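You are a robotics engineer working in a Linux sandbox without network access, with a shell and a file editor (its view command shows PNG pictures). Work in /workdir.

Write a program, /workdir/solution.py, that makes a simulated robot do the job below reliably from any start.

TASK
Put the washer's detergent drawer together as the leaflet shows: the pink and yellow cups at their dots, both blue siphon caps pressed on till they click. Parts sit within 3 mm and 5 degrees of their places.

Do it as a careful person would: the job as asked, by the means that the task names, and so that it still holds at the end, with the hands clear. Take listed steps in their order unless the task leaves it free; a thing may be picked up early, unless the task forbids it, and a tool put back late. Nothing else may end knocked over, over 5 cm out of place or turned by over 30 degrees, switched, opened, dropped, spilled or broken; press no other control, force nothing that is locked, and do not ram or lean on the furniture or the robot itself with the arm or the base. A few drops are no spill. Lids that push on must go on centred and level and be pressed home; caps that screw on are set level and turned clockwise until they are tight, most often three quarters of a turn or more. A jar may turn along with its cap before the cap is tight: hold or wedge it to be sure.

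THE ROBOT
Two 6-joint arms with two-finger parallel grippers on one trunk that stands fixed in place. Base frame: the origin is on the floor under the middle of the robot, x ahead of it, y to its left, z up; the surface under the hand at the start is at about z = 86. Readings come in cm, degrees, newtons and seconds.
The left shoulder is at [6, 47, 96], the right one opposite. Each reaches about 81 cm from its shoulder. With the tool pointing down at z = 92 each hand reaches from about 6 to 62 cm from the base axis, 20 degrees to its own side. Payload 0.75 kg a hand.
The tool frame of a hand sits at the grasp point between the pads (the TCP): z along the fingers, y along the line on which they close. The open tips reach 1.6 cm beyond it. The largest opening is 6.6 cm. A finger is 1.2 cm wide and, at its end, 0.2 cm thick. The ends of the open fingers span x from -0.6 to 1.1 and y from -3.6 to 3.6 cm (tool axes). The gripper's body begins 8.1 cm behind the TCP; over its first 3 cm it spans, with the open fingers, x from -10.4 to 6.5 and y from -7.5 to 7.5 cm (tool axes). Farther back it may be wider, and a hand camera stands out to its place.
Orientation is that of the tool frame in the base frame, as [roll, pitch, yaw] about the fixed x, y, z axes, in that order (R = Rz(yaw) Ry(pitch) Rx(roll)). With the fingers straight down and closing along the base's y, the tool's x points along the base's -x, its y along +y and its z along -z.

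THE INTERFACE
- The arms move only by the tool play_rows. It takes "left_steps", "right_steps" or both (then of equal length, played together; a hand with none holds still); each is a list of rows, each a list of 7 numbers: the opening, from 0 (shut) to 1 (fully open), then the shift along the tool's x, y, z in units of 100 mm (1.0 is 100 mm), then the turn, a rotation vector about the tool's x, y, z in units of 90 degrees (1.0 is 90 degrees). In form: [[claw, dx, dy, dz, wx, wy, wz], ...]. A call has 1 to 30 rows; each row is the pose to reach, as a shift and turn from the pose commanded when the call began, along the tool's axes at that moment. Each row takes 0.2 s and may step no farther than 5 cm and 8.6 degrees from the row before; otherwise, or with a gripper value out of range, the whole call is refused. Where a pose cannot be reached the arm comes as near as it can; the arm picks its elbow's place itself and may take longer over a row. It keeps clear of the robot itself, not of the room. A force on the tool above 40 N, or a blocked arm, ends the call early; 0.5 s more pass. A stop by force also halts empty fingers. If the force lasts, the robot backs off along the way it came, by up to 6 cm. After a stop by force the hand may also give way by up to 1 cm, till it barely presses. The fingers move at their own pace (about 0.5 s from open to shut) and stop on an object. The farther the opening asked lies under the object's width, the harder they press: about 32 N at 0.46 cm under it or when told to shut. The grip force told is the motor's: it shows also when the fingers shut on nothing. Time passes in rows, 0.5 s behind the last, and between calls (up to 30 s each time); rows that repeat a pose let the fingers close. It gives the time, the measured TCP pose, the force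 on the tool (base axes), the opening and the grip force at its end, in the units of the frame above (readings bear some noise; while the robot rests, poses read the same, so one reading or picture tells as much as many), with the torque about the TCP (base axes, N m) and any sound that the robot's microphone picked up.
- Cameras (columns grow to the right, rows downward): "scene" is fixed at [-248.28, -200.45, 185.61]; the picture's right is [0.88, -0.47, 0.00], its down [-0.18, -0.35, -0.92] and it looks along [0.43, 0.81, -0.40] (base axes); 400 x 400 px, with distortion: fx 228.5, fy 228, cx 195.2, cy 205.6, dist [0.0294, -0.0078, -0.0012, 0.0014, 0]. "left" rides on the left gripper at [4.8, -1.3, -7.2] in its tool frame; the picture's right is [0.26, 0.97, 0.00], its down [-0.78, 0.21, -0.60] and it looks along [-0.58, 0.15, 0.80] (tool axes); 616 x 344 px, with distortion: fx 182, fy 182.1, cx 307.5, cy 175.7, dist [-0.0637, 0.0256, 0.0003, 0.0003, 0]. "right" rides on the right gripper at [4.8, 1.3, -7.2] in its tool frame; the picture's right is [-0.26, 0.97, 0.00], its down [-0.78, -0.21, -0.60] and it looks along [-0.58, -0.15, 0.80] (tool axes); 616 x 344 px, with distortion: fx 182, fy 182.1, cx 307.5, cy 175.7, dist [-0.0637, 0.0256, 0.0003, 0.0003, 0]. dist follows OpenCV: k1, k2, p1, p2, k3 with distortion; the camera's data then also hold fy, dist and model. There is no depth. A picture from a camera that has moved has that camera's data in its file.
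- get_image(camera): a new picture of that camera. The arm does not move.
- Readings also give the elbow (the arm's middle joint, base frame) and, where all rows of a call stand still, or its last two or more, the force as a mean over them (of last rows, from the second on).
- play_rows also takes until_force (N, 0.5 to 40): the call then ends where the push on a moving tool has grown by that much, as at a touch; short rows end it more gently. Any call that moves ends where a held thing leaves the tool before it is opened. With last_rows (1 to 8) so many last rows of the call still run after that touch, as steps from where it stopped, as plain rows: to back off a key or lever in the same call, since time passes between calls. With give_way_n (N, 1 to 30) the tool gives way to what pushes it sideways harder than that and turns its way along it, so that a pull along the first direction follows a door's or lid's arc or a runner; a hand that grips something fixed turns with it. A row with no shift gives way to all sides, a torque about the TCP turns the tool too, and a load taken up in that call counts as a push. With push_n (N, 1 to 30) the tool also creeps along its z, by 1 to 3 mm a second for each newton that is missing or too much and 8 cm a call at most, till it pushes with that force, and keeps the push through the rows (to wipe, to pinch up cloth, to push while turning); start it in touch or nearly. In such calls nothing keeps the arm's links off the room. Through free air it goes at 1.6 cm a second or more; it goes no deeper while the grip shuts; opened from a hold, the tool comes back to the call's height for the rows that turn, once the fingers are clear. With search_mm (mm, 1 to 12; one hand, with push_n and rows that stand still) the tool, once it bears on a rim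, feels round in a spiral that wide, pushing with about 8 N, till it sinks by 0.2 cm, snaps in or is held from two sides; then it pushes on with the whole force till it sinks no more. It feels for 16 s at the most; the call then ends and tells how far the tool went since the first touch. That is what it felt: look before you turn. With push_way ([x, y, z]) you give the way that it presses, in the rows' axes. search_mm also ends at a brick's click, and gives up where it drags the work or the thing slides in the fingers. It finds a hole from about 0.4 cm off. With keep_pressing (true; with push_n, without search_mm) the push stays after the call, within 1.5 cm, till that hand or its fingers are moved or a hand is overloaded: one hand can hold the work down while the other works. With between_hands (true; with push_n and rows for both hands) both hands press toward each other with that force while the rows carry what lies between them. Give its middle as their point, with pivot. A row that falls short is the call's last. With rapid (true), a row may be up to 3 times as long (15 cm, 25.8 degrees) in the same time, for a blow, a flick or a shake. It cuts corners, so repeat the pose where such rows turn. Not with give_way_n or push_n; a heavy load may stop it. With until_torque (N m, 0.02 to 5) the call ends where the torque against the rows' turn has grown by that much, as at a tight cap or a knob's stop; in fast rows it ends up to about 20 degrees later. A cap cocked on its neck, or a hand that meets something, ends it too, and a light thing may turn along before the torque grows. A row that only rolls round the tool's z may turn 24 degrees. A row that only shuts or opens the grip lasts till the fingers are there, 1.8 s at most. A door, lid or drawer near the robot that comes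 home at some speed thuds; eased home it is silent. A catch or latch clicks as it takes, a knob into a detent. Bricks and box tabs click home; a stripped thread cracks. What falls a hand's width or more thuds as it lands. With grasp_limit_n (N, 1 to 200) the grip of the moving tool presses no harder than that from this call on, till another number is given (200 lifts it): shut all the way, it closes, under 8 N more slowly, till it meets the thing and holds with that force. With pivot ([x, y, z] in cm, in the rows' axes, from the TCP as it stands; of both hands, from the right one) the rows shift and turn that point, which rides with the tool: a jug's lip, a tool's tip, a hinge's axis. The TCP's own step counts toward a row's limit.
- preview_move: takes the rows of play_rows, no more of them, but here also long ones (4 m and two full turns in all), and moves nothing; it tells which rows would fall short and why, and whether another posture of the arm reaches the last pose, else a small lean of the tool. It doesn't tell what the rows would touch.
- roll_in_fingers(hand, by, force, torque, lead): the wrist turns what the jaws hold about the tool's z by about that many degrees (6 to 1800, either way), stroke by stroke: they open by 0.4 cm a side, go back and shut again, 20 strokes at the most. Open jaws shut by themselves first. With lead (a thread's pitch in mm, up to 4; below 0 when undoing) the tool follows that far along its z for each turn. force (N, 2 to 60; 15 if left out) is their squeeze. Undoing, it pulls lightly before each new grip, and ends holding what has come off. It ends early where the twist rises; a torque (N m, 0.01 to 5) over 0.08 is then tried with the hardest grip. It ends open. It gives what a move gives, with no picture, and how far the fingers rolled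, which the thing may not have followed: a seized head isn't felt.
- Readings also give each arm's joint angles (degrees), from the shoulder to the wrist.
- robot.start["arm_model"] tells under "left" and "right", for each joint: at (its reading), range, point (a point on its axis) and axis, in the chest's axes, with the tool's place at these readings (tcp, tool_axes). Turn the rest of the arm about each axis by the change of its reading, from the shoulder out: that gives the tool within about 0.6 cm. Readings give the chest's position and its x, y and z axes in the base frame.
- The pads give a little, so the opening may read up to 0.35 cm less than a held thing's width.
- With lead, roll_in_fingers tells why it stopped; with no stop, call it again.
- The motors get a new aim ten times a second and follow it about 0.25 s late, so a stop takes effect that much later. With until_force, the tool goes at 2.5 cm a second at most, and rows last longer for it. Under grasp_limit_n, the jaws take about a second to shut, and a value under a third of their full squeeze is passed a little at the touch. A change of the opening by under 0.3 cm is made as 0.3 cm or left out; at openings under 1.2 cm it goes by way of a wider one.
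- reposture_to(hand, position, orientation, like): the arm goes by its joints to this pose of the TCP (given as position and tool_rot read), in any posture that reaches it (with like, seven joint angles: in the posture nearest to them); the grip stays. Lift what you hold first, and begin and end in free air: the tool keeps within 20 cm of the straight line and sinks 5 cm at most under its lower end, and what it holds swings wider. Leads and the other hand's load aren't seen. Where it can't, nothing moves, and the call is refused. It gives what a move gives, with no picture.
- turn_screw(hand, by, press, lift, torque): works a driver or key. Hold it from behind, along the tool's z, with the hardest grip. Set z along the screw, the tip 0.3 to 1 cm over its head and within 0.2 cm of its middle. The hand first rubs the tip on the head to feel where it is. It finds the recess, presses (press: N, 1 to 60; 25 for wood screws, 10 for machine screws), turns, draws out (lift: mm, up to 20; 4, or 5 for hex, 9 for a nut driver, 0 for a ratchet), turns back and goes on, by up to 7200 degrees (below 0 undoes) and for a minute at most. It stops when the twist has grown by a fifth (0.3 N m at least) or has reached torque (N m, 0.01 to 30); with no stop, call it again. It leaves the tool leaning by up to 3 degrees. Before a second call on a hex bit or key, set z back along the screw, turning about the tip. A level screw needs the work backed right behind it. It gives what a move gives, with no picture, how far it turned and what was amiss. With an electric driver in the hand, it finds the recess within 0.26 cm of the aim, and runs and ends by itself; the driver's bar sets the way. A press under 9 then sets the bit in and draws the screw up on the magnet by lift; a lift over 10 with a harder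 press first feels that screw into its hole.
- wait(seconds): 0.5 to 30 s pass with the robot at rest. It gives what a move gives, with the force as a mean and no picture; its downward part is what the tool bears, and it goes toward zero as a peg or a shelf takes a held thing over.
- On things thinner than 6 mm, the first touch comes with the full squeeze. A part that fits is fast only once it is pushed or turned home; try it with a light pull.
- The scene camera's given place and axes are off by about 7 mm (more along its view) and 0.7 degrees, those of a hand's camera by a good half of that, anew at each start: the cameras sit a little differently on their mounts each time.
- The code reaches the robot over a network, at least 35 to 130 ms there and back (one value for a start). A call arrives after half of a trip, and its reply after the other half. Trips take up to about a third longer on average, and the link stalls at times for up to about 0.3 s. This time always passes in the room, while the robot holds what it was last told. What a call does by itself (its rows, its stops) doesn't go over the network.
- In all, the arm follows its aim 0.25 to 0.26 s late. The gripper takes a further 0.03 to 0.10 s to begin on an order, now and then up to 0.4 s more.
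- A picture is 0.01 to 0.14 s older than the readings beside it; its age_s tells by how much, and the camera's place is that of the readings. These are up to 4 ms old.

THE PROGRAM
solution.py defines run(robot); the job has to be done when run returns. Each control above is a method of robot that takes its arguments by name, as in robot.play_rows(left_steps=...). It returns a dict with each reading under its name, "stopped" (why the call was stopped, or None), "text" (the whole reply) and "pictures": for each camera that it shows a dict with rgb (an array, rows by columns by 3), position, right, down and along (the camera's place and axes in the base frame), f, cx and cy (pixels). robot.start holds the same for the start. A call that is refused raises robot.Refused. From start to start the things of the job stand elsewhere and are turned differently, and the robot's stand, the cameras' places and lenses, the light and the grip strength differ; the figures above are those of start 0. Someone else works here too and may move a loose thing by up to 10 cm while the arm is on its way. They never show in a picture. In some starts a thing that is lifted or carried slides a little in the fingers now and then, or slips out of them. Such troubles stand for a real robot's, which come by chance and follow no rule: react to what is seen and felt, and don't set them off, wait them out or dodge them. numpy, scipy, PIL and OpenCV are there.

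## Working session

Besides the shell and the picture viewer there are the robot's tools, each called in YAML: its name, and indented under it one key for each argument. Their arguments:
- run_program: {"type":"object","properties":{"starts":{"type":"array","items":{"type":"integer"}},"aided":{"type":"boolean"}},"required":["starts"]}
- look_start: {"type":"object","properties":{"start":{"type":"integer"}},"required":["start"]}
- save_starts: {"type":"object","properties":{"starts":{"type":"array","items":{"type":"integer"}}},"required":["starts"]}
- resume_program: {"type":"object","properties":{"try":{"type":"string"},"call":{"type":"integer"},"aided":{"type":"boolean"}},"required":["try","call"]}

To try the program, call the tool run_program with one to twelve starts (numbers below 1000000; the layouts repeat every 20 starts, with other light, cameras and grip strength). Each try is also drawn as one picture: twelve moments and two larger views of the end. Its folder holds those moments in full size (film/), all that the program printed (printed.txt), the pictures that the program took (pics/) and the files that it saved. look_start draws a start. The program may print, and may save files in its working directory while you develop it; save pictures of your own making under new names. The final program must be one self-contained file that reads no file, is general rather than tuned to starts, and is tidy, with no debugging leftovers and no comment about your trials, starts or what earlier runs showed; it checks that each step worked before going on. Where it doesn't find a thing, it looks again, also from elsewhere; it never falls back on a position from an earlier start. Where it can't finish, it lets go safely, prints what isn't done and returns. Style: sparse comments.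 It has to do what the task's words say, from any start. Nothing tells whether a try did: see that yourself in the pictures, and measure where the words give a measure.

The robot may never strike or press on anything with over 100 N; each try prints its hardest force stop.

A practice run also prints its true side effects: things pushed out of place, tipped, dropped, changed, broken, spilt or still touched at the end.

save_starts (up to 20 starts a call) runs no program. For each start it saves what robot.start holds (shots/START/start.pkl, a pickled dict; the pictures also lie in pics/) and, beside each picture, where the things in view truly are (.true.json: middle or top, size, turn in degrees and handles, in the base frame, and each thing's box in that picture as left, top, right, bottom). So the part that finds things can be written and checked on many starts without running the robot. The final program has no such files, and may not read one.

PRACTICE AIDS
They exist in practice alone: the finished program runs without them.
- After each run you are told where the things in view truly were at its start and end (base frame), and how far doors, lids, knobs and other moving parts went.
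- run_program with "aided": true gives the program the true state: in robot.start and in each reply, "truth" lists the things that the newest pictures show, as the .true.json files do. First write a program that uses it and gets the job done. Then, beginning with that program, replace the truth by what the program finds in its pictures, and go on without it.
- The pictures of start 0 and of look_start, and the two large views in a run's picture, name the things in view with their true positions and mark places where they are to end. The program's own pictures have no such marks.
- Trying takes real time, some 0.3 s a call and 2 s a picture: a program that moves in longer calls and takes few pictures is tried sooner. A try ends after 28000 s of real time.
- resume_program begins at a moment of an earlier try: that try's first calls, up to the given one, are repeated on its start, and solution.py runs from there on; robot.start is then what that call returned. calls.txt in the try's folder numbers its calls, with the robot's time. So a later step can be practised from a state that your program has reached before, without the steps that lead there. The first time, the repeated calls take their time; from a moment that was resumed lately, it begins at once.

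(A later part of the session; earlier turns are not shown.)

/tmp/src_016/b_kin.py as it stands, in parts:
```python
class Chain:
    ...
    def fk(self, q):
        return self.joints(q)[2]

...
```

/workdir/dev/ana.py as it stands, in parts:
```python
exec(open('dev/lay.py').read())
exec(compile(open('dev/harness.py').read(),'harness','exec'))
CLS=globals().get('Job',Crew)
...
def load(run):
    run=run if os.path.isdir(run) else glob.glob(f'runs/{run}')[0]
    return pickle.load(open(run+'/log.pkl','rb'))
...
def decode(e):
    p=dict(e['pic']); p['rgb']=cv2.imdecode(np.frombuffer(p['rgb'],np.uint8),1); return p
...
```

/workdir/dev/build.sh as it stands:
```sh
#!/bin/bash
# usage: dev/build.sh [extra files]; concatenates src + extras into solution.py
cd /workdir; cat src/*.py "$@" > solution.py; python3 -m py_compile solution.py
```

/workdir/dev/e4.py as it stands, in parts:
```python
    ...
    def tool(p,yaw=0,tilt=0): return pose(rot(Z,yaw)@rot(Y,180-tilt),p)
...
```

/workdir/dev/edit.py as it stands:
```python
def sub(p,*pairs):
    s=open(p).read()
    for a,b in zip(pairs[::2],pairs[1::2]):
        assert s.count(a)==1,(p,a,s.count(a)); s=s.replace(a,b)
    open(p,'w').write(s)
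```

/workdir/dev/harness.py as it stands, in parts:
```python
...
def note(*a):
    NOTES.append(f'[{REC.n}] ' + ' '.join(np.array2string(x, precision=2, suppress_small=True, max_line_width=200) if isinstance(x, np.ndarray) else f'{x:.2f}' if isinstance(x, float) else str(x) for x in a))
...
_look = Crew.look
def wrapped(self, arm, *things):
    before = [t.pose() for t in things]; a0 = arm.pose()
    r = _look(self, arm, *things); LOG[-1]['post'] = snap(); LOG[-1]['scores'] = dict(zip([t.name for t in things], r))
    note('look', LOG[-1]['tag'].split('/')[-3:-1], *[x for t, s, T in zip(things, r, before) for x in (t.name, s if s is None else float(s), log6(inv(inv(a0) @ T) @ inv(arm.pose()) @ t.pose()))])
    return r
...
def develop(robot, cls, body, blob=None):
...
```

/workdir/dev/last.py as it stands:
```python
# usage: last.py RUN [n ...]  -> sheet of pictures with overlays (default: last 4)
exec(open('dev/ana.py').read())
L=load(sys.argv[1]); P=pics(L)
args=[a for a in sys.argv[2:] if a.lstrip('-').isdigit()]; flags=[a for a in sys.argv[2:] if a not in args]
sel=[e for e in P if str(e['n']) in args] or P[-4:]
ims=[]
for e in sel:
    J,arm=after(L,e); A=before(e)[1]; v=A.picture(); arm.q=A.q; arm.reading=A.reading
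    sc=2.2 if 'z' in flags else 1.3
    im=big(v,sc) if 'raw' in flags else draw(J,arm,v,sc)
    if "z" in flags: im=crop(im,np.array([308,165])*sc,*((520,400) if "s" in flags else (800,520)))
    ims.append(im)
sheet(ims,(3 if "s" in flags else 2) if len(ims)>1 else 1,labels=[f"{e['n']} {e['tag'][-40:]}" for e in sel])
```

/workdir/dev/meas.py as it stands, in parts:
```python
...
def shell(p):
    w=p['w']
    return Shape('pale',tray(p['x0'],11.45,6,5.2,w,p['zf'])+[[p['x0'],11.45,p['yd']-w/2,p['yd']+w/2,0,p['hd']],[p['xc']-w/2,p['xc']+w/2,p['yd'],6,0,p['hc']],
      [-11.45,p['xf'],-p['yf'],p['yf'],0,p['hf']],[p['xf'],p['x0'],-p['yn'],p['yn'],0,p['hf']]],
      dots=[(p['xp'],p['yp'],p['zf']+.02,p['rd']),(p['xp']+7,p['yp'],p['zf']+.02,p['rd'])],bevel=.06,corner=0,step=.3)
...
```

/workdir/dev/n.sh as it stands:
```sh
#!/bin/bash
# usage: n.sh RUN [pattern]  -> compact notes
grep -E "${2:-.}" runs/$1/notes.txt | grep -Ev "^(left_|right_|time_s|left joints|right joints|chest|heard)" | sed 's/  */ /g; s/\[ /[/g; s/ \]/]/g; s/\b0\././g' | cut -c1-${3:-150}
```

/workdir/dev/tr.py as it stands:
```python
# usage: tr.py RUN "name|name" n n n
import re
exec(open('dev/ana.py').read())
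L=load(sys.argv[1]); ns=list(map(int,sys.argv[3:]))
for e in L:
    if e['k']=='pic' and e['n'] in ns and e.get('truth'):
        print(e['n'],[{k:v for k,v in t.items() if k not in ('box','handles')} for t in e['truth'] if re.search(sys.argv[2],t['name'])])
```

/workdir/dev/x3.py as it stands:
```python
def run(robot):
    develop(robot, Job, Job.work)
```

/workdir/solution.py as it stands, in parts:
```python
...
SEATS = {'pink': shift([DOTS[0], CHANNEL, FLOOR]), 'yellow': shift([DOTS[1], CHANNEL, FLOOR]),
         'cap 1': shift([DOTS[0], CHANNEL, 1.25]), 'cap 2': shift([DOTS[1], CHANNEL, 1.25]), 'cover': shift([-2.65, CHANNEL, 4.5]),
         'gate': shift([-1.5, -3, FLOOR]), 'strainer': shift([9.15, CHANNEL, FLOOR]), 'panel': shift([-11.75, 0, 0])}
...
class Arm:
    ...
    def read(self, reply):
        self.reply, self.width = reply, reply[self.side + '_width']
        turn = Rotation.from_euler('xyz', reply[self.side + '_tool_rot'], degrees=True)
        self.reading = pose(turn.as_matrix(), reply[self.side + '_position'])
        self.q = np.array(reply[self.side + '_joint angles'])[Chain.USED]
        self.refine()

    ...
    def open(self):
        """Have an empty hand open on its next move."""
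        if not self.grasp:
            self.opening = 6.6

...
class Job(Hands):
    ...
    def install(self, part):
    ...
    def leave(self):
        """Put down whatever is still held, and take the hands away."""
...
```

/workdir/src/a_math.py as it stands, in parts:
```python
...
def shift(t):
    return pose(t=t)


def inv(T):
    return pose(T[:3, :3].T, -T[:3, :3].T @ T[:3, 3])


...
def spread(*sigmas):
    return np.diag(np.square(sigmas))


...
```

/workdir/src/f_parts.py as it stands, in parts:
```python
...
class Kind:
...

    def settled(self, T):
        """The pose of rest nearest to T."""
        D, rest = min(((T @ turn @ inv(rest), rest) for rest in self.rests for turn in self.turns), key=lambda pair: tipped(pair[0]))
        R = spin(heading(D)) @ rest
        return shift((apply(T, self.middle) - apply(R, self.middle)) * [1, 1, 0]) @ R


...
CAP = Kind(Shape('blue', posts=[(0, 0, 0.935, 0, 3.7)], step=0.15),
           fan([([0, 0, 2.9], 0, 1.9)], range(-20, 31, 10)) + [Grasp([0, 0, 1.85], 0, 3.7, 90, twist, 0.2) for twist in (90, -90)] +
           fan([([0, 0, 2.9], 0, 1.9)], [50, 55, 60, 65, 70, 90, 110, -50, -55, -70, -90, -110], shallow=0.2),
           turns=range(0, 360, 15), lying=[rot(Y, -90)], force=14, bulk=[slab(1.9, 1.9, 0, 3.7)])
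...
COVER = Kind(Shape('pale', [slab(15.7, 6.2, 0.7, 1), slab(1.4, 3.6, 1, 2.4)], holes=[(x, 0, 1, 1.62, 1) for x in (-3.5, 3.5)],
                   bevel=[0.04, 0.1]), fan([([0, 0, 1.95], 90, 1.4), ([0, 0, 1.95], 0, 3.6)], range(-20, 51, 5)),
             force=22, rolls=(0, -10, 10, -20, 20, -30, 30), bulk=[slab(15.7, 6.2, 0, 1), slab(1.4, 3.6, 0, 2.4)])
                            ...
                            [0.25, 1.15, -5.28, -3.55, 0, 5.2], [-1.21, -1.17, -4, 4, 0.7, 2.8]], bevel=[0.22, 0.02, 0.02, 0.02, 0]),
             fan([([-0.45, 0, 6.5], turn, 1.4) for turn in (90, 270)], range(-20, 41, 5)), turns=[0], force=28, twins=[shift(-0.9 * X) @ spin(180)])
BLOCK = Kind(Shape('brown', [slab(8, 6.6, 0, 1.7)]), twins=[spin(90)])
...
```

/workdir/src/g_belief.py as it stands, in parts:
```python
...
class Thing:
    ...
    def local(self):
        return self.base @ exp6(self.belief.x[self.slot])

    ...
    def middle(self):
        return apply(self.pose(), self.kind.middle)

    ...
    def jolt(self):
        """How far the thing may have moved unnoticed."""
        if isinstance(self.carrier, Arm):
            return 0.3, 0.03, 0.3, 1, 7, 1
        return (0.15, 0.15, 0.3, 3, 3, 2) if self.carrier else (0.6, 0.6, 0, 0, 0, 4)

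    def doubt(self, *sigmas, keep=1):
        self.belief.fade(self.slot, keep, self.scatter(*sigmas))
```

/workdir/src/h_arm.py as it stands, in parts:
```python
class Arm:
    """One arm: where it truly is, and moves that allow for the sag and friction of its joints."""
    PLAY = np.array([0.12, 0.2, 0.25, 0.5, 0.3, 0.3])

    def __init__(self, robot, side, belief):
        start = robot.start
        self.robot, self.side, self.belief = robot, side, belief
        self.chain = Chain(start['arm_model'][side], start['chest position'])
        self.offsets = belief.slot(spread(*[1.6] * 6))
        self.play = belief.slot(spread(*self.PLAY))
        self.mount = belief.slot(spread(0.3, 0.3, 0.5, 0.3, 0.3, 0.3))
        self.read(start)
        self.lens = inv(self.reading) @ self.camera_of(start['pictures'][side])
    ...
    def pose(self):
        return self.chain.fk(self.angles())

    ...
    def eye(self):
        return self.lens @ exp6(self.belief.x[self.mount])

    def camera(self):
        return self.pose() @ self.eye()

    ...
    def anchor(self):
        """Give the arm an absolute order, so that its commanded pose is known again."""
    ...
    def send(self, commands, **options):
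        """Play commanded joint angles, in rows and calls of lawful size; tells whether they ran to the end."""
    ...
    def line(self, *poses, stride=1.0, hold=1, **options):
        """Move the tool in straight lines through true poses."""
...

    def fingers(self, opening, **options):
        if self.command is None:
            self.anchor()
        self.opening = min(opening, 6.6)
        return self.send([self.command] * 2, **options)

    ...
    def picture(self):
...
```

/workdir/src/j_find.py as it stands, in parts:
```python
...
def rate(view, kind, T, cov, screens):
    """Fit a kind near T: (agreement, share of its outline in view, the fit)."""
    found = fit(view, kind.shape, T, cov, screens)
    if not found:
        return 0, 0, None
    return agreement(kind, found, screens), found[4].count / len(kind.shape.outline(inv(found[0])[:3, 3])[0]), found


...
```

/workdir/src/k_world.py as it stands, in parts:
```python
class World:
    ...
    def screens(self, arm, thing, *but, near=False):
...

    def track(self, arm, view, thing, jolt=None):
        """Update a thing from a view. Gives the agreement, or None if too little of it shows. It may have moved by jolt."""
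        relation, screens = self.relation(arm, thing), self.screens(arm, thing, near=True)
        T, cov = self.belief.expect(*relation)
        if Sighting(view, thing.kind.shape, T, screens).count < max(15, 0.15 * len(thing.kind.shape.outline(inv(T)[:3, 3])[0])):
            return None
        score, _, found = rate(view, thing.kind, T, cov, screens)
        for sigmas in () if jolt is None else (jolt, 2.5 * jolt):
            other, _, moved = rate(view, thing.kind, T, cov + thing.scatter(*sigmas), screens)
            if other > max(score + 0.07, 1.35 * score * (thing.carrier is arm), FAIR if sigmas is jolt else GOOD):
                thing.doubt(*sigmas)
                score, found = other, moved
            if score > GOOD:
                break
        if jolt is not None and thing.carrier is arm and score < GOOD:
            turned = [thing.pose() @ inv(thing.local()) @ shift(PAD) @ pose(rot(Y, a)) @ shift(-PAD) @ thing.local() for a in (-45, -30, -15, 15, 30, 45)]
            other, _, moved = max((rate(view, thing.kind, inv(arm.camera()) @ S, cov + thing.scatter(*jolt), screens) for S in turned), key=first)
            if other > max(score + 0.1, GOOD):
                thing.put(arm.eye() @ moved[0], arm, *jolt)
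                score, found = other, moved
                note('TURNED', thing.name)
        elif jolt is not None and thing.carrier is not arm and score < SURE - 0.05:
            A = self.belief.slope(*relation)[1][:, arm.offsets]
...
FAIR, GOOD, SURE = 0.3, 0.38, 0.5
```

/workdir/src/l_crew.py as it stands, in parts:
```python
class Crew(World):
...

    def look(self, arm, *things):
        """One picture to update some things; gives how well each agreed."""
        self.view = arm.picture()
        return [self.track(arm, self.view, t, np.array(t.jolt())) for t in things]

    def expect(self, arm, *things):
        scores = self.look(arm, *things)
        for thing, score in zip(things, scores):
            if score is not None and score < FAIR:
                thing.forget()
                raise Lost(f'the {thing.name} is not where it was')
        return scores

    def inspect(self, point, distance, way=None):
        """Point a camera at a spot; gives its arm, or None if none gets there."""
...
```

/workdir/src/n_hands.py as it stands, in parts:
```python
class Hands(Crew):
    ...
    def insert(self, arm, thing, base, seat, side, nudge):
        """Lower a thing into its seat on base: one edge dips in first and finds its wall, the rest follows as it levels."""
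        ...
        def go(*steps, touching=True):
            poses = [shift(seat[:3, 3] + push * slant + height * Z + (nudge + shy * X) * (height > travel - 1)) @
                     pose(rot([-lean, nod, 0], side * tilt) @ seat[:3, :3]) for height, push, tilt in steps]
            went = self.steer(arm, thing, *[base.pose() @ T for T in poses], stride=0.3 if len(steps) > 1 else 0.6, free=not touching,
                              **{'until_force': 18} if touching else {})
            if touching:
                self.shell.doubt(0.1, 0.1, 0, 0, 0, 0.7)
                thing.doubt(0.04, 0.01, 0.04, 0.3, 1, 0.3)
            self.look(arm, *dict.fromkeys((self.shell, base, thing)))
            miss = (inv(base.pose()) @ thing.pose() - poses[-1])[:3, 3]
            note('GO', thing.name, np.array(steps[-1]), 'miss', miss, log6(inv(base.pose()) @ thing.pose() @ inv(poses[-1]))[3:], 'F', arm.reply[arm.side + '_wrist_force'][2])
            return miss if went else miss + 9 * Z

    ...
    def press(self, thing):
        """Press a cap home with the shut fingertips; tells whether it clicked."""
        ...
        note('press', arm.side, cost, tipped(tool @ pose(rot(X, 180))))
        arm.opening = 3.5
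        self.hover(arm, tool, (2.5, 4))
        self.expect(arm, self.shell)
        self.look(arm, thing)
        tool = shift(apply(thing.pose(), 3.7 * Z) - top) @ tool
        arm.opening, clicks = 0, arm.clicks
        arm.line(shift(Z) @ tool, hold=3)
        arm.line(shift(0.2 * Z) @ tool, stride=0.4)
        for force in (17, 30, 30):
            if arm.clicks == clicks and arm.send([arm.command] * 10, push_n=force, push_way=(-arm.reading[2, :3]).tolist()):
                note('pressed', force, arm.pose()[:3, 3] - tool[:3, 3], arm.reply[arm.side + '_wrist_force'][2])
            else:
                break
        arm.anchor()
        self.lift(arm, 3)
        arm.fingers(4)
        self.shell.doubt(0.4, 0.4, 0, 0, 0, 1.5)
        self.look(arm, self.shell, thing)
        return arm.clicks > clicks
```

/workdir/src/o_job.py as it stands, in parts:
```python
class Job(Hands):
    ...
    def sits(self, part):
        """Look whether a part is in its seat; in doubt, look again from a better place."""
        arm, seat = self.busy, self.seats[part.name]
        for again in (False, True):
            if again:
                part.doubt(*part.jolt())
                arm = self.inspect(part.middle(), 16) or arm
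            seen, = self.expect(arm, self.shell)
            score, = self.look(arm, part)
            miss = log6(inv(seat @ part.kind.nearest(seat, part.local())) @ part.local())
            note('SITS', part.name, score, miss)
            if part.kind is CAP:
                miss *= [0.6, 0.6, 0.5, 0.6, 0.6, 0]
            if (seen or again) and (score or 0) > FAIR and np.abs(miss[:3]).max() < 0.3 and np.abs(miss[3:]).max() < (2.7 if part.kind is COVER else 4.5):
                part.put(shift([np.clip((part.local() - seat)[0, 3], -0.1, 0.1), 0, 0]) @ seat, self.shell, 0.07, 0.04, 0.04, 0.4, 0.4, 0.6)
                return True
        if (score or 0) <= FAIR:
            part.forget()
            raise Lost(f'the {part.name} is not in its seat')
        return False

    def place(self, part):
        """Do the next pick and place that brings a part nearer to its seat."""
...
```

```bash
cd /workdir && for r in runs/01[4-7]_*; do echo -n "${r#runs/}: "; grep -E "slipped|thud|TURNED|missed|not where|leaves|left the" $r/notes.txt | sed 's/TROUBLE the//; s/REPLY//; s/ is not where it was/ gone/' | head -7 | cut -c1-90 | tr '\n' ';'; echo; done | cut -c1-330
```

```text
014_start19: [179]  shell gone;
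014_start5: 
015_start0: [50]  yellow gone;[143]  cap 2 gone;
015_start1: [34]  shell gone;
015_start2: 
015_start3: 
015_start4: 
015_start6: [76]  shell gone;[158]  cap 1 gone;[272]  cap 2 gone;
016_start10: [228]  shell gone;[240]  cover gone;[275]  shell gone;
016_start11: [92]  None ['heard: thud, thud, thud'];[93]  cap 1 gone;[182]  cap 2 gone;
016_start12: [25]  pink gone;[88]  cap 1 gone;[351]  shell gone;[359]  shell gone;[369]  shell gone;
016_start2: [25]  pink gone;[305]  strainer gone;
016_start4: 
016_start7: [82]  cap 1 gone;[285]  strainer gone;[295]  strainer gone;[305]  strainer gone;
016_start8: [317]  grip on the panel missed;
016_start9: [322]  shell gone;[329]  shell gone;[333]  shell gone;
017_start22: [25]  pink gone;[375] TURNED strainer;[379] TURNED strainer;
017_start29: [399]  grip on the panel missed;
017_start31: [292] TURNED strainer;
017_start33: [49]  yellow gone;[397]  shell gone;[482]  shell gone;[560]  grip on the panel missed;[607]  stopped in row 5 (left hand): the held thing left the tool; the commanded pose is n;[609]  None ['heard: thud'];[610]  panel slipped out;
```

```bash
cd /workdir && export OMP_NUM_THREADS=1 && dev/n.sh 017_start29 "^\[(39[0-9]|40[0-9])\] (PLAN|TROUBLE|GO|SITS|width|grip|look|REPLY|TURNED)" 150 | head -16; dev/n.sh 016_start8 "^\[(30[8-9]|31[0-9]|32[0-6])\] (PLAN|TROUBLE|GO|SITS|width|grip|look|REPLY|TURNED)" 150 | head -16; python dev/last.py 017_start29 394 396 398 401 403 405 z s
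```

```text
[391] look ['set_down', 'expect'] panel .61 [.16 -.18 .06 -.13 -.67 .68]
[391] PLAN panel panel .01 left 0 1.40 None
[394] look ['take', 'expect'] panel .64 [.25 -.2 .01 -.22 -.2 -.03]
[396] look ['take', 'expect'] panel .66 [.09 . .03 -.08 -.11 -.01]
[398] look ['move', 'take'] panel .65 [.1 -.06 .06 -.17 -.12 -.01]
[398] grip miss [-.13 -.08 .09 -.02 -.01 -.39]
[399] width 2.28 1.40 26.40
[399] TROUBLE the grip on the panel missed
[401] PLAN panel panel .69 left 15 1.40 None
[403] look ['take', 'expect'] panel .61 [-.15 -.12 .21 .11 -.61 .18]
[405] look ['take', 'expect'] panel .52 [.08 .13 -.15 .18 -.08 .04]
[407] look ['move', 'take'] panel .62 [.17 .1 -.05 .1 -.06 -.02]
[407] grip miss [.07 .09 -.12 .22 .37 .19]
[408] width 1.37 1.40 25.40
[308] look ['sits', 'expect'] shell .61 [.1 -.02 .09 -.2 .01 .]
[309] look ['advance', 'sits'] strainer .61 [-.11 -.1 .1 -1.01 -.52 -.08]
[309] SITS strainer .61 [-.09 -.09 .11 -.99 -.55 -.08]
[309] PLAN panel panel 5.78 left 45 1.40 None
[312] look ['take', 'expect'] panel .52 [-.35 -.55 .61 -.96 .05 -.59]
[314] look ['take', 'expect'] panel .43 [. -.01 -.08 .13 .02 -.14]
[316] look ['move', 'take'] panel .34 [.02 -.15 .04 -.19 -.05 -.07]
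[316] grip miss [.1 .11 -.13 -.35 .19 -.11]
[317] width 2.24 1.40 26.20
[317] TROUBLE the grip on the panel missed
[319] PLAN panel shell .36 left 0 .30 [33.99 8.08]
[321] look ['take', 'expect'] shell .57 [.25 -.29 -.39 -.5 -.26 .46]
[323] look ['take', 'expect'] shell .58 [.17 -.02 .15 -.09 -.24 .11]
[325] look ['move', 'take'] shell .58 [.2 -.06 .03 -.14 -.2 .07]
[325] grip miss [.07 -. -.25 -.14 -.06 .04]
```

View /workdir/dev/v.png

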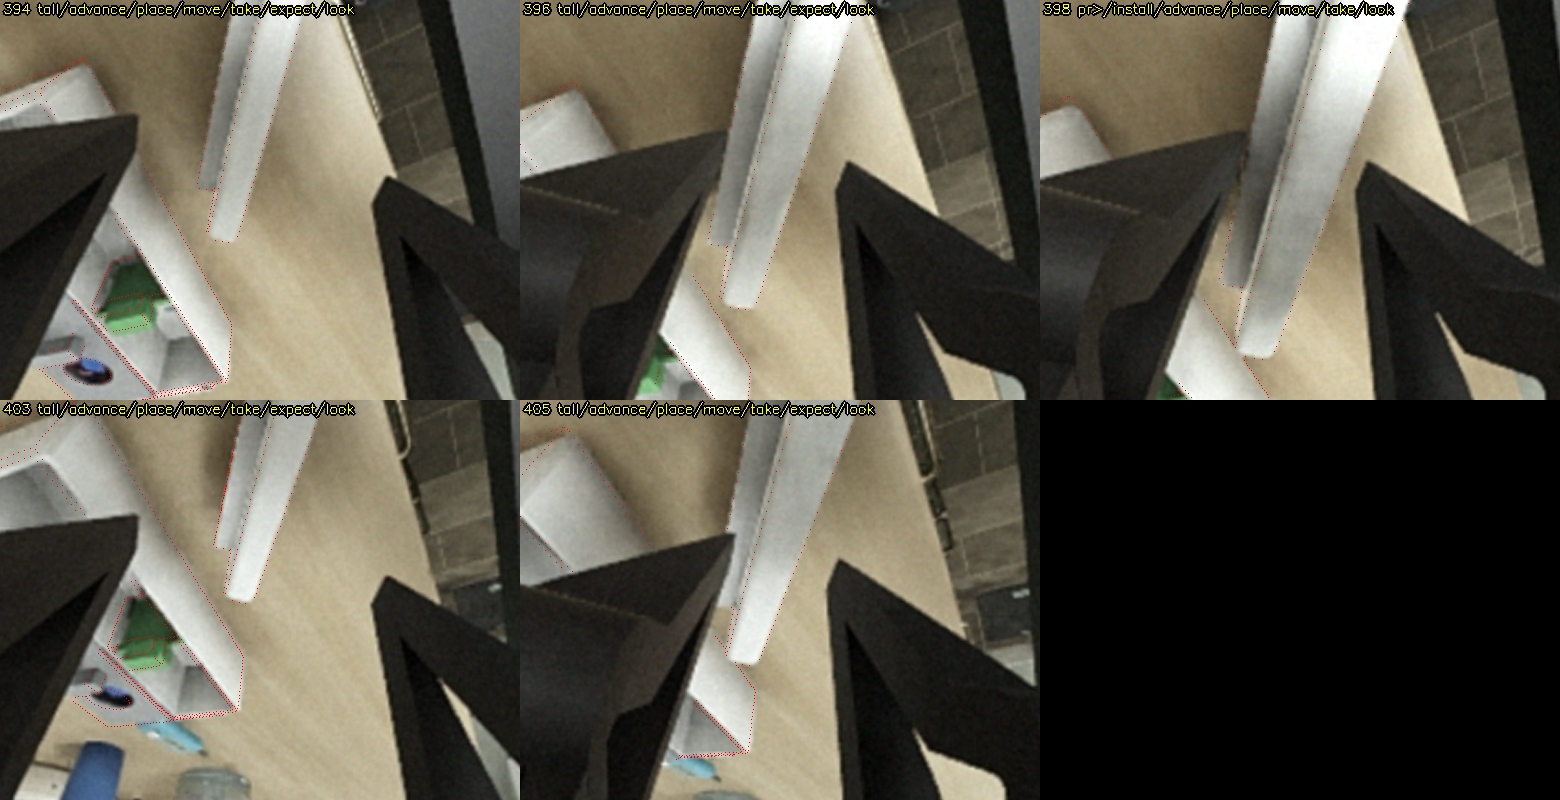

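```bash
cd /workdir && grep -h "SITS panel" runs/01[4567]_*/notes.txt | sed 's/  */ /g' | head -20; grep -h "GO panel \[0 0 0\]" runs/01[4567]_*/notes.txt | sed 's/  */ /g' | head -12; grep -n "PAD\b.*=\|^NARROW\|RELEASE =" src/*.py | head -3; cat src/e_hand.py | head -30
```

```text
[453] SITS panel 0.65 [ 0.06 0.11 0.06 1.74 -1.3 -0.37]
[453] SITS panel 0.65 [ 0.12 -0.01 0.1 -0.7 -2.21 0.59]
[508] SITS panel 0.64 [ 0.12 -0.11 0.04 -1.83 -2.06 -0.31]
[390] SITS panel 0.53 [ 0.14 0.07 0.3 1.87 -1.17 0.63]
[360] SITS panel 0.51 [ 0.08 -0.11 -0.03 -1.63 -1.22 -0.26]
[376] SITS panel 0.67 [-0.02 -0.14 0.02 -2.41 0.05 1.17]
[425] SITS panel 0.61 [ 0.2 -0.1 -0.14 -1.15 -2.2 0.16]
[429] SITS panel 0.50 [-0.12 0. 0.18 0.18 1.71 -0.22]
[432] SITS panel 0.73 [ 0.16 0.1 -0.17 2.08 -2.45 -0.24]
[378] SITS panel 0.61 [ 0.4 -0.24 0.48 -2.4 -5.11 0.03]
[381] SITS panel 0.56 [ 1.07 -0.04 0.55 -1.47 -10.62 -0.69]
[594] SITS panel 0.62 [-0.05 0.1 0.48 0.91 0.2 1.26]
[597] SITS panel 0.56 [-0.16 0.06 0.94 2.47 -0.13 1.6 ]
[292] GO panel [0 0 0] miss [ 0.08 0.14 0.15 0.13 -0.16 0.44] F [-1.1 -1.6 3.9]
[449] GO panel [0 0 0] miss [-0.07 0.07 0.22] [ 0.72 -0.13 0.3 ] F 5.20
[449] GO panel [0 0 0] miss [-0.05 -0.05 0.03] [-0.32 -0.17 0.15] F 0.20
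[504] GO panel [0 0 0] miss [ 0.12 -0.07 0.35] [-0.25 -0.22 -0.2 ] F 0.30
[386] GO panel [0 0 0] miss [-0.08 -0.01 0.18] [ 0.61 -0.2 0.13] F 7.90
[356] GO panel [0 0 0] miss [-0. 0.13 -0.22] [1.14 0.6 0.31] F 3.20
[372] GO panel [0 0 0] miss [-0.09 0.06 0.12] [ 0.02 -0.14 -0.03] F 2.50
[421] GO panel [0 0 0] miss [0.01 0.05 0.15] [-0. 0.08 -0.18] F 5.80
[425] GO panel [0 0 0] miss [-0.05 0.06 -0.01] [-0.08 0.53 -0.27] F 2.80
[374] GO panel [0 0 0] miss [-0.08 -0.12 0.42] [-1.51 0.08 -0.03] F 8.80
[590] GO panel [0 0 0] miss [-0.15 0.11 0.31] [-0.05 0.34 0.07] F 13.70
src/e_hand.py:3:PAD = np.array([0.35, 0, 0.95])


PAD = np.array([0.35, 0, 0.95])
RELEASE, NARROW = 0.6, 0.9


class Fingers:
    """The two fingers at an opening, in the tool frame: their outline, and hulls round what they hide."""
    colour = 'dark'

    def __init__(self, width):
        P, along, out, self.hulls = [], [], [], []
        for side in (-1, 1):
            def at(*points):
                return (np.array(points) + [0, width / 2, 0]) * [1, side, 1]
            near, heel, tip, far, root = at([0.84, 0.26, 1.6], [1.81, 2.14, -3], [0.84, 0, 1.6], [-0.07, 0.01, 1.6], [-2.03, 0.53, -4])
            for a, b, n, t0, t1, way in ((near, heel, 30, 0.04, 0.6, [1, side, 0.5]), (tip, far, 8, 0.2, 0.8, [0, -side, 1]),
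                                         (far, root, 30, 0.04, 0.75, [-1, -side, 0])):
                P.append(a + np.linspace(t0, t1, n)[:, None] * (b - a))
                along.append(np.tile(unit(b - a), (n, 1)))
                out.append(np.tile(way, (n, 1)))
            self.hulls.append(np.vstack([near, tip, far, at([-2.9, 0.7, -6.5], [2.1, 2.7, -4.4], [2.1, 0.4, -4.2], [-2.9, 2.7, -6.5])]))
            self.hulls.append(at(*[[x, y, z] for y in (0.45, 2.8) for x, z in ((2.2, -4.1), (2.8, -4.7), (2.9, -5.5), (1.5, -7.5), (-3, -7))]))
        self.edges = np.vstack(P), np.vstack(along), np.vstack(out)

    def outline(self, eye):
        n = len(self.edges[0])
        return *self.edges, np.full(n, OUTLINE), np.arange(n)
```

```bash
cd /workdir
python - <<'E'
import sys; sys.path.insert(0,'dev')
from edit import sub
sub('src/o_job.py', '''        """Look whether a part is in its seat; in doubt, look again from a better place."""
        arm, seat = self.busy, self.seats[part.name]
        for again in (False, True):
            if again:
                part.doubt(*part.jolt())
                arm = self.inspect(part.middle(), 16) or arm
''','''        """Look whether a part is in its seat; in doubt, look again from better places."""
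        arm, seat = self.busy, self.seats[part.name]
        for again in (None, [0.3, 0, -1], [0.3, 0.6, -1], [0.3, -0.6, -1]):
            if again:
                part.doubt(*part.jolt())
                arm = self.inspect(part.middle(), 16, again) or arm
''','''            note('SITS', part.name, score, miss)
            if part.kind is CAP:
                miss *= [0.6, 0.6, 0.5, 0.6, 0.6, 0]
            if (seen or again) and (score or 0) > FAIR and np.abs(miss[:3]).max() < 0.3 and np.abs(miss[3:]).max() < (2.7 if part.kind is COVER else 4.5):
''','''            limits = [0.5, 0.5, 0.6, 7.5, 7.5, 360] if part.kind is CAP else [0.3] * 3 + [2.7 if part.kind is COVER else 4.5] * 3
            seated = rate(self.view, part.kind, inv(arm.camera()) @ self.shell.pose() @ seat, spread(0.08, 0.08, 0.08, 0.5, 0.5, 0.6),
                          self.screens(arm, part))[0]
            note('SITS', part.name, score, miss, float(seated))
            if (seen or again) and (score or 0) > FAIR and ((np.abs(miss) < limits).all() or again and seated > 0.78 * score):
''')
sub('src/f_parts.py','[-0.45, 0, 6.5]','[-0.45, 0, 6.6]')
sub('src/h_arm.py','''    PLAY = np.array([0.12, 0.2, 0.25, 0.5, 0.3, 0.3])
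''','''    PLAY = np.array([0.12, 0.2, 0.25, 0.5, 0.3, 0.3])
    GIVE = np.array([0.18, 0.18, 0.165, 0.36, 0.36, 0])  # degrees per N m
''','''    def fingers(self, opening, **options):''','''    def bear_down(self, *forces):
        """Press straight down with each force in turn, till something clicks: the orders lie beyond the joints by as much as these give."""
        start, clicks = self.command, self.clicks
        levers = np.degrees([(self.chain.fk(self.q + d) - self.chain.fk(self.q))[2, 3] for d in np.eye(6)]) / 100
        for force in forces:
            goal = start - self.GIVE * levers * force
            if not self.send([*np.linspace(self.command, goal, 8)[1:], goal, goal]):
                return
            note('pressed', force, self.reading[:3, 3], np.array(self.reply[self.side + '_wrist_force']), self.clicks - clicks)
            if self.clicks > clicks:
                break
        self.send(np.linspace(self.command, start, 5)[1:])

    def fingers(self, opening, **options):''')
sub('src/n_hands.py','''        arm.line(shift(0.2 * Z) @ tool, stride=0.4)
        for force in (17, 30, 30):
            if arm.clicks == clicks and arm.send([arm.command] * 10, push_n=force, push_way=(-arm.reading[2, :3]).tolist()):
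                note('pressed', force, arm.pose()[:3, 3] - tool[:3, 3], arm.reply[arm.side + '_wrist_force'][2])
            else:
                break
        arm.anchor()
''','''        if arm.line(shift(-0.1 * Z) @ tool, stride=0.4, free=False):
            note('touch', arm.reading[:3, 3], np.array(arm.reply[arm.side + '_wrist_force']))
            arm.bear_down(20, 28, 34)
''','''            self.look(arm, *dict.fromkeys((self.shell, base, thing)))
''','''            self.look(arm, *dict.fromkeys((self.shell, base, thing)), swung=not touching)
''')
sub('src/l_crew.py','''    def look(self, arm, *things):
        """One picture to update some things; gives how well each agreed."""
        self.view = arm.picture()
        return [self.track(arm, self.view, t, np.array(t.jolt())) for t in things]''','''    def look(self, arm, *things, swung=True):
        """One picture to update some things; gives how well each agreed. A held one may have swung far in the fingers."""
        self.view = arm.picture()
        return [self.track(arm, self.view, t, np.array(t.jolt()), swung) for t in things]''')
sub('src/k_world.py','thing, jolt=None):','thing, jolt=None, swung=False):','if jolt is not None and thing.carrier is arm and score < GOOD:','if swung and thing.carrier is arm and score < GOOD:',
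'''                score, found = other, moved
                note('TURNED', thing.name)''','''                arm.grasp = thing.kind.grasp_like(inv(thing.local()), arm.grasp.width)
                score, found = other, moved
                note('TURNED', thing.name)''')
sub('src/f_parts.py','''    def settled(self, T):''','''    def grasp_like(self, tool, width):
        return max((g for g in self.grasps if g.width == width), key=lambda g: max(np.trace(inv(tool) @ turn @ g.tool) for turn in self.turns))

    def settled(self, T):''')
sub('dev/harness.py','def wrapped(self, arm, *things):','def wrapped(self, arm, *things, **kw):','r = _look(self, arm, *things);','r = _look(self, arm, *things, **kw);')
E
cat dev/x2.py; grep -n "blob" dev/*.py dev/*.sh | grep -v harness | head
```

```text
def body(J):
    J.survey(); mark('surveyed')
    t = J.things['pink']; mover, way, spot = J.planner().choose('pink'); note(mover, way.cost, way.arm.side, way.grasp.tilt)
    J.planned_shell = J.shell.pose()
    J.take(t, way); J.lift(way.arm, t, 3); J.above_seat(way.arm, t, way); mark('above')
def run(robot):
    develop(robot, Job, body)
dev/sol_014.py:1618:def restore(blob, robot, cls):
dev/sol_014.py:1619:    d = pickle.loads(blob); J = cls.__new__(cls); J.belief = Belief(); J.belief.x, J.belief.P = d['x'].copy(), d['P'].copy(); J.arms = []; J.things = {}
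dev/sol_014.py:1640:def develop(robot, cls, body, blob=None):
dev/sol_014.py:1644:        if blob: JOB = restore(zlib.decompress(base64.b64decode(blob[0])), REC, cls); REC.n = blob[1]
```

```bash
cd /workdir && export OMP_NUM_THREADS=1 && cat > dev/res.py <<'E'
# usage: res.py RUN N [only]  -> solution.py that resumes at the last 'next' mark at or before call N
import pickle,sys,base64,zlib,subprocess,numpy as np
exec(open('dev/ana.py').read())
L=load(sys.argv[1]); m=[e for e in L if e['k']=='mark' and e['name'].startswith('next') and e['n']<=int(sys.argv[2])][-1]
blob=base64.b64encode(zlib.compress(m['state'])).decode()
only=sys.argv[3:] 
open('dev/x4.py','w').write(f'''
def body(J):
    all(J.install(J.things[n]) for n in {only or list(SEATS)!r} if n not in J.done)
    if not {only!r}: J.leave()
    print(J.done, J.troubles, J.doubts)
def run(robot):
    develop(robot, Job, body, ({blob!r}, {m['n']}))
''')
subprocess.run(['dev/build.sh','dev/harness.py','dev/x4.py']); print('resume at',m['n'],m['name'])
E
python dev/res.py 017_start22 218 "cap 2"; sed -n '215,219p' runs/017_start22/calls.txt | cut -c1-100
```

```text
resume at 215 next cap 2
215 332.1 s play_rows
216 332.1 s get_image
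217 332.4 s get_image
218 333.6 s play_rows
219 333.7 s get_image
```

resume_program:
  try: "017_start22"
  call: 215
  aided: true

```text
start 22: the program ran to its end; ended at 345 s after 14 calls; force stops 0; side effects: none; picture: runs/018_start22/film.png
truly, at the start (base frame, cm): detergent drawer shell middle [52.3, 13.3, 88.6], turned -91.0 degrees; softener cup middle [39.0, 27.0, 87.7], turned 128.0 degrees; bleach cup middle [39.0, 10.6, 87.7], turned -90.0 degrees; liquid gate middle [39.2, -9.6, 89.4], turned -85.0 degrees; strainer plate middle [39.6, -14.2, 89.4], turned -85.0 degrees; cup cover middle [56.6, -8.8, 87.2], turned -89.0 degrees; front panel middle [48.4, -11.1, 89.5], turned -8.0 degrees; siphon cap middle [35.5, 1.9, 86.9], turned -120.0 degrees; detergent drawer leaflet middle [48.4, -43.7, 99.3], turned -90.0 degrees; drying block middle [39.4, -11.9, 86.8], turned -85.0 degrees
truly, at the end (base frame, cm): detergent drawer shell middle [53.2, 12.6, 88.6], turned -94.0 degrees; softener cup middle [56.6, 18.5, 88.1], turned -94.0 degrees; bleach cup middle [56.0, 11.6, 88.1], turned -94.0 degrees; cup cover middle [56.6, -8.8, 87.2], turned -89.0 degrees; front panel middle [48.4, -11.1, 89.5], turned -8.0 degrees; siphon cap middle [56.6, 18.5, 89.0], turned -119.0 degrees; siphon cap middle [56.0, 11.6, 89.0], turned -126.0 degrees; denture middle [68.8, 12.2, 86.7], turned -75.0 degrees; battery tester middle [67.0, -1.0, 87.9], turned -90.0 degrees; thermometer button middle [65.0, 26.2, 87.9], slid to -0.0 (shut 0.0, open 0.4); bath thermometer middle [65.0, 30.6, 86.8], turned -90.0 degrees; toothbrush button middle [78.3, 20.0, 96.0], slid to -0.0 (shut 0.0, open 0.4); rechargeable battery middle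 [78.4, 3.1, 88.8], turned -67.0 degrees; top middle right bench drawer middle [54.0, 8.4, 71.1], slid to 0.0 (shut 0.0, open 36.8); denture bath middle [80.0, 11.8, 88.5], turned -90.0 degrees; electric toothbrush middle [80.0, 20.0, 97.2], turned -90.0 degrees
truly, parts that move: top middle right bench drawer slides from 0 (shut) to 368 (open) mm: 0 at the start, 0 to 0 on the way, 0 at the end; top middle left bench drawer slides from 0 (shut) to 368 (open) mm: 0 at the start, 0 to 0 on the way, 0 at the end; thermometer button slides from 0 (shut) to 4 (open) mm: -0 at the start, -0 to -0 on the way, -0 at the end; toothbrush button slides from 0 (shut) to 4 (open) mm: -0 at the start, -0 to -0 on the way, -0 at the end
['pink', 'yellow', 'cap 1', 'cap 2'] ['the pink is not where it was'] {}
```

```bash
cd /workdir && dev/n.sh 018_start22 "touch|press|REPLY|SITS" 150
```

```text
[217] SITS cap 2 .69 [-.08 .07 .08 2. -1.59 -.78] .74
[217] press left 1.54 20.00
[219] look ['press', 'expect'] shell .57 [-.02 -.01 .06 .03 .04 -.02]
[220] look ['advance', 'press'] cap 2 .80 [.02 .06 .08 3.68 .39 -.13]
[222] touch [56.21 11.45 92.72] [1.2 -.1 7.9]
[223] REPLY None ['heard: snap']
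[223] pressed 20 [56.13 11.54 92.56] [-1.7 1. 19.2] 1
[227] look ['advance', 'press'] shell .60 [-.01 -. .03 -. .14 .06] cap 2 .76 [-.02 -. .03 .14 .38 .31]
[229] SITS cap 2 .76 [-.09 .05 .1 3.83 .71 .45] .63
```

```bash
cd /workdir && dev/build.sh dev/harness.py dev/x3.py
```

```text
(no output)
```

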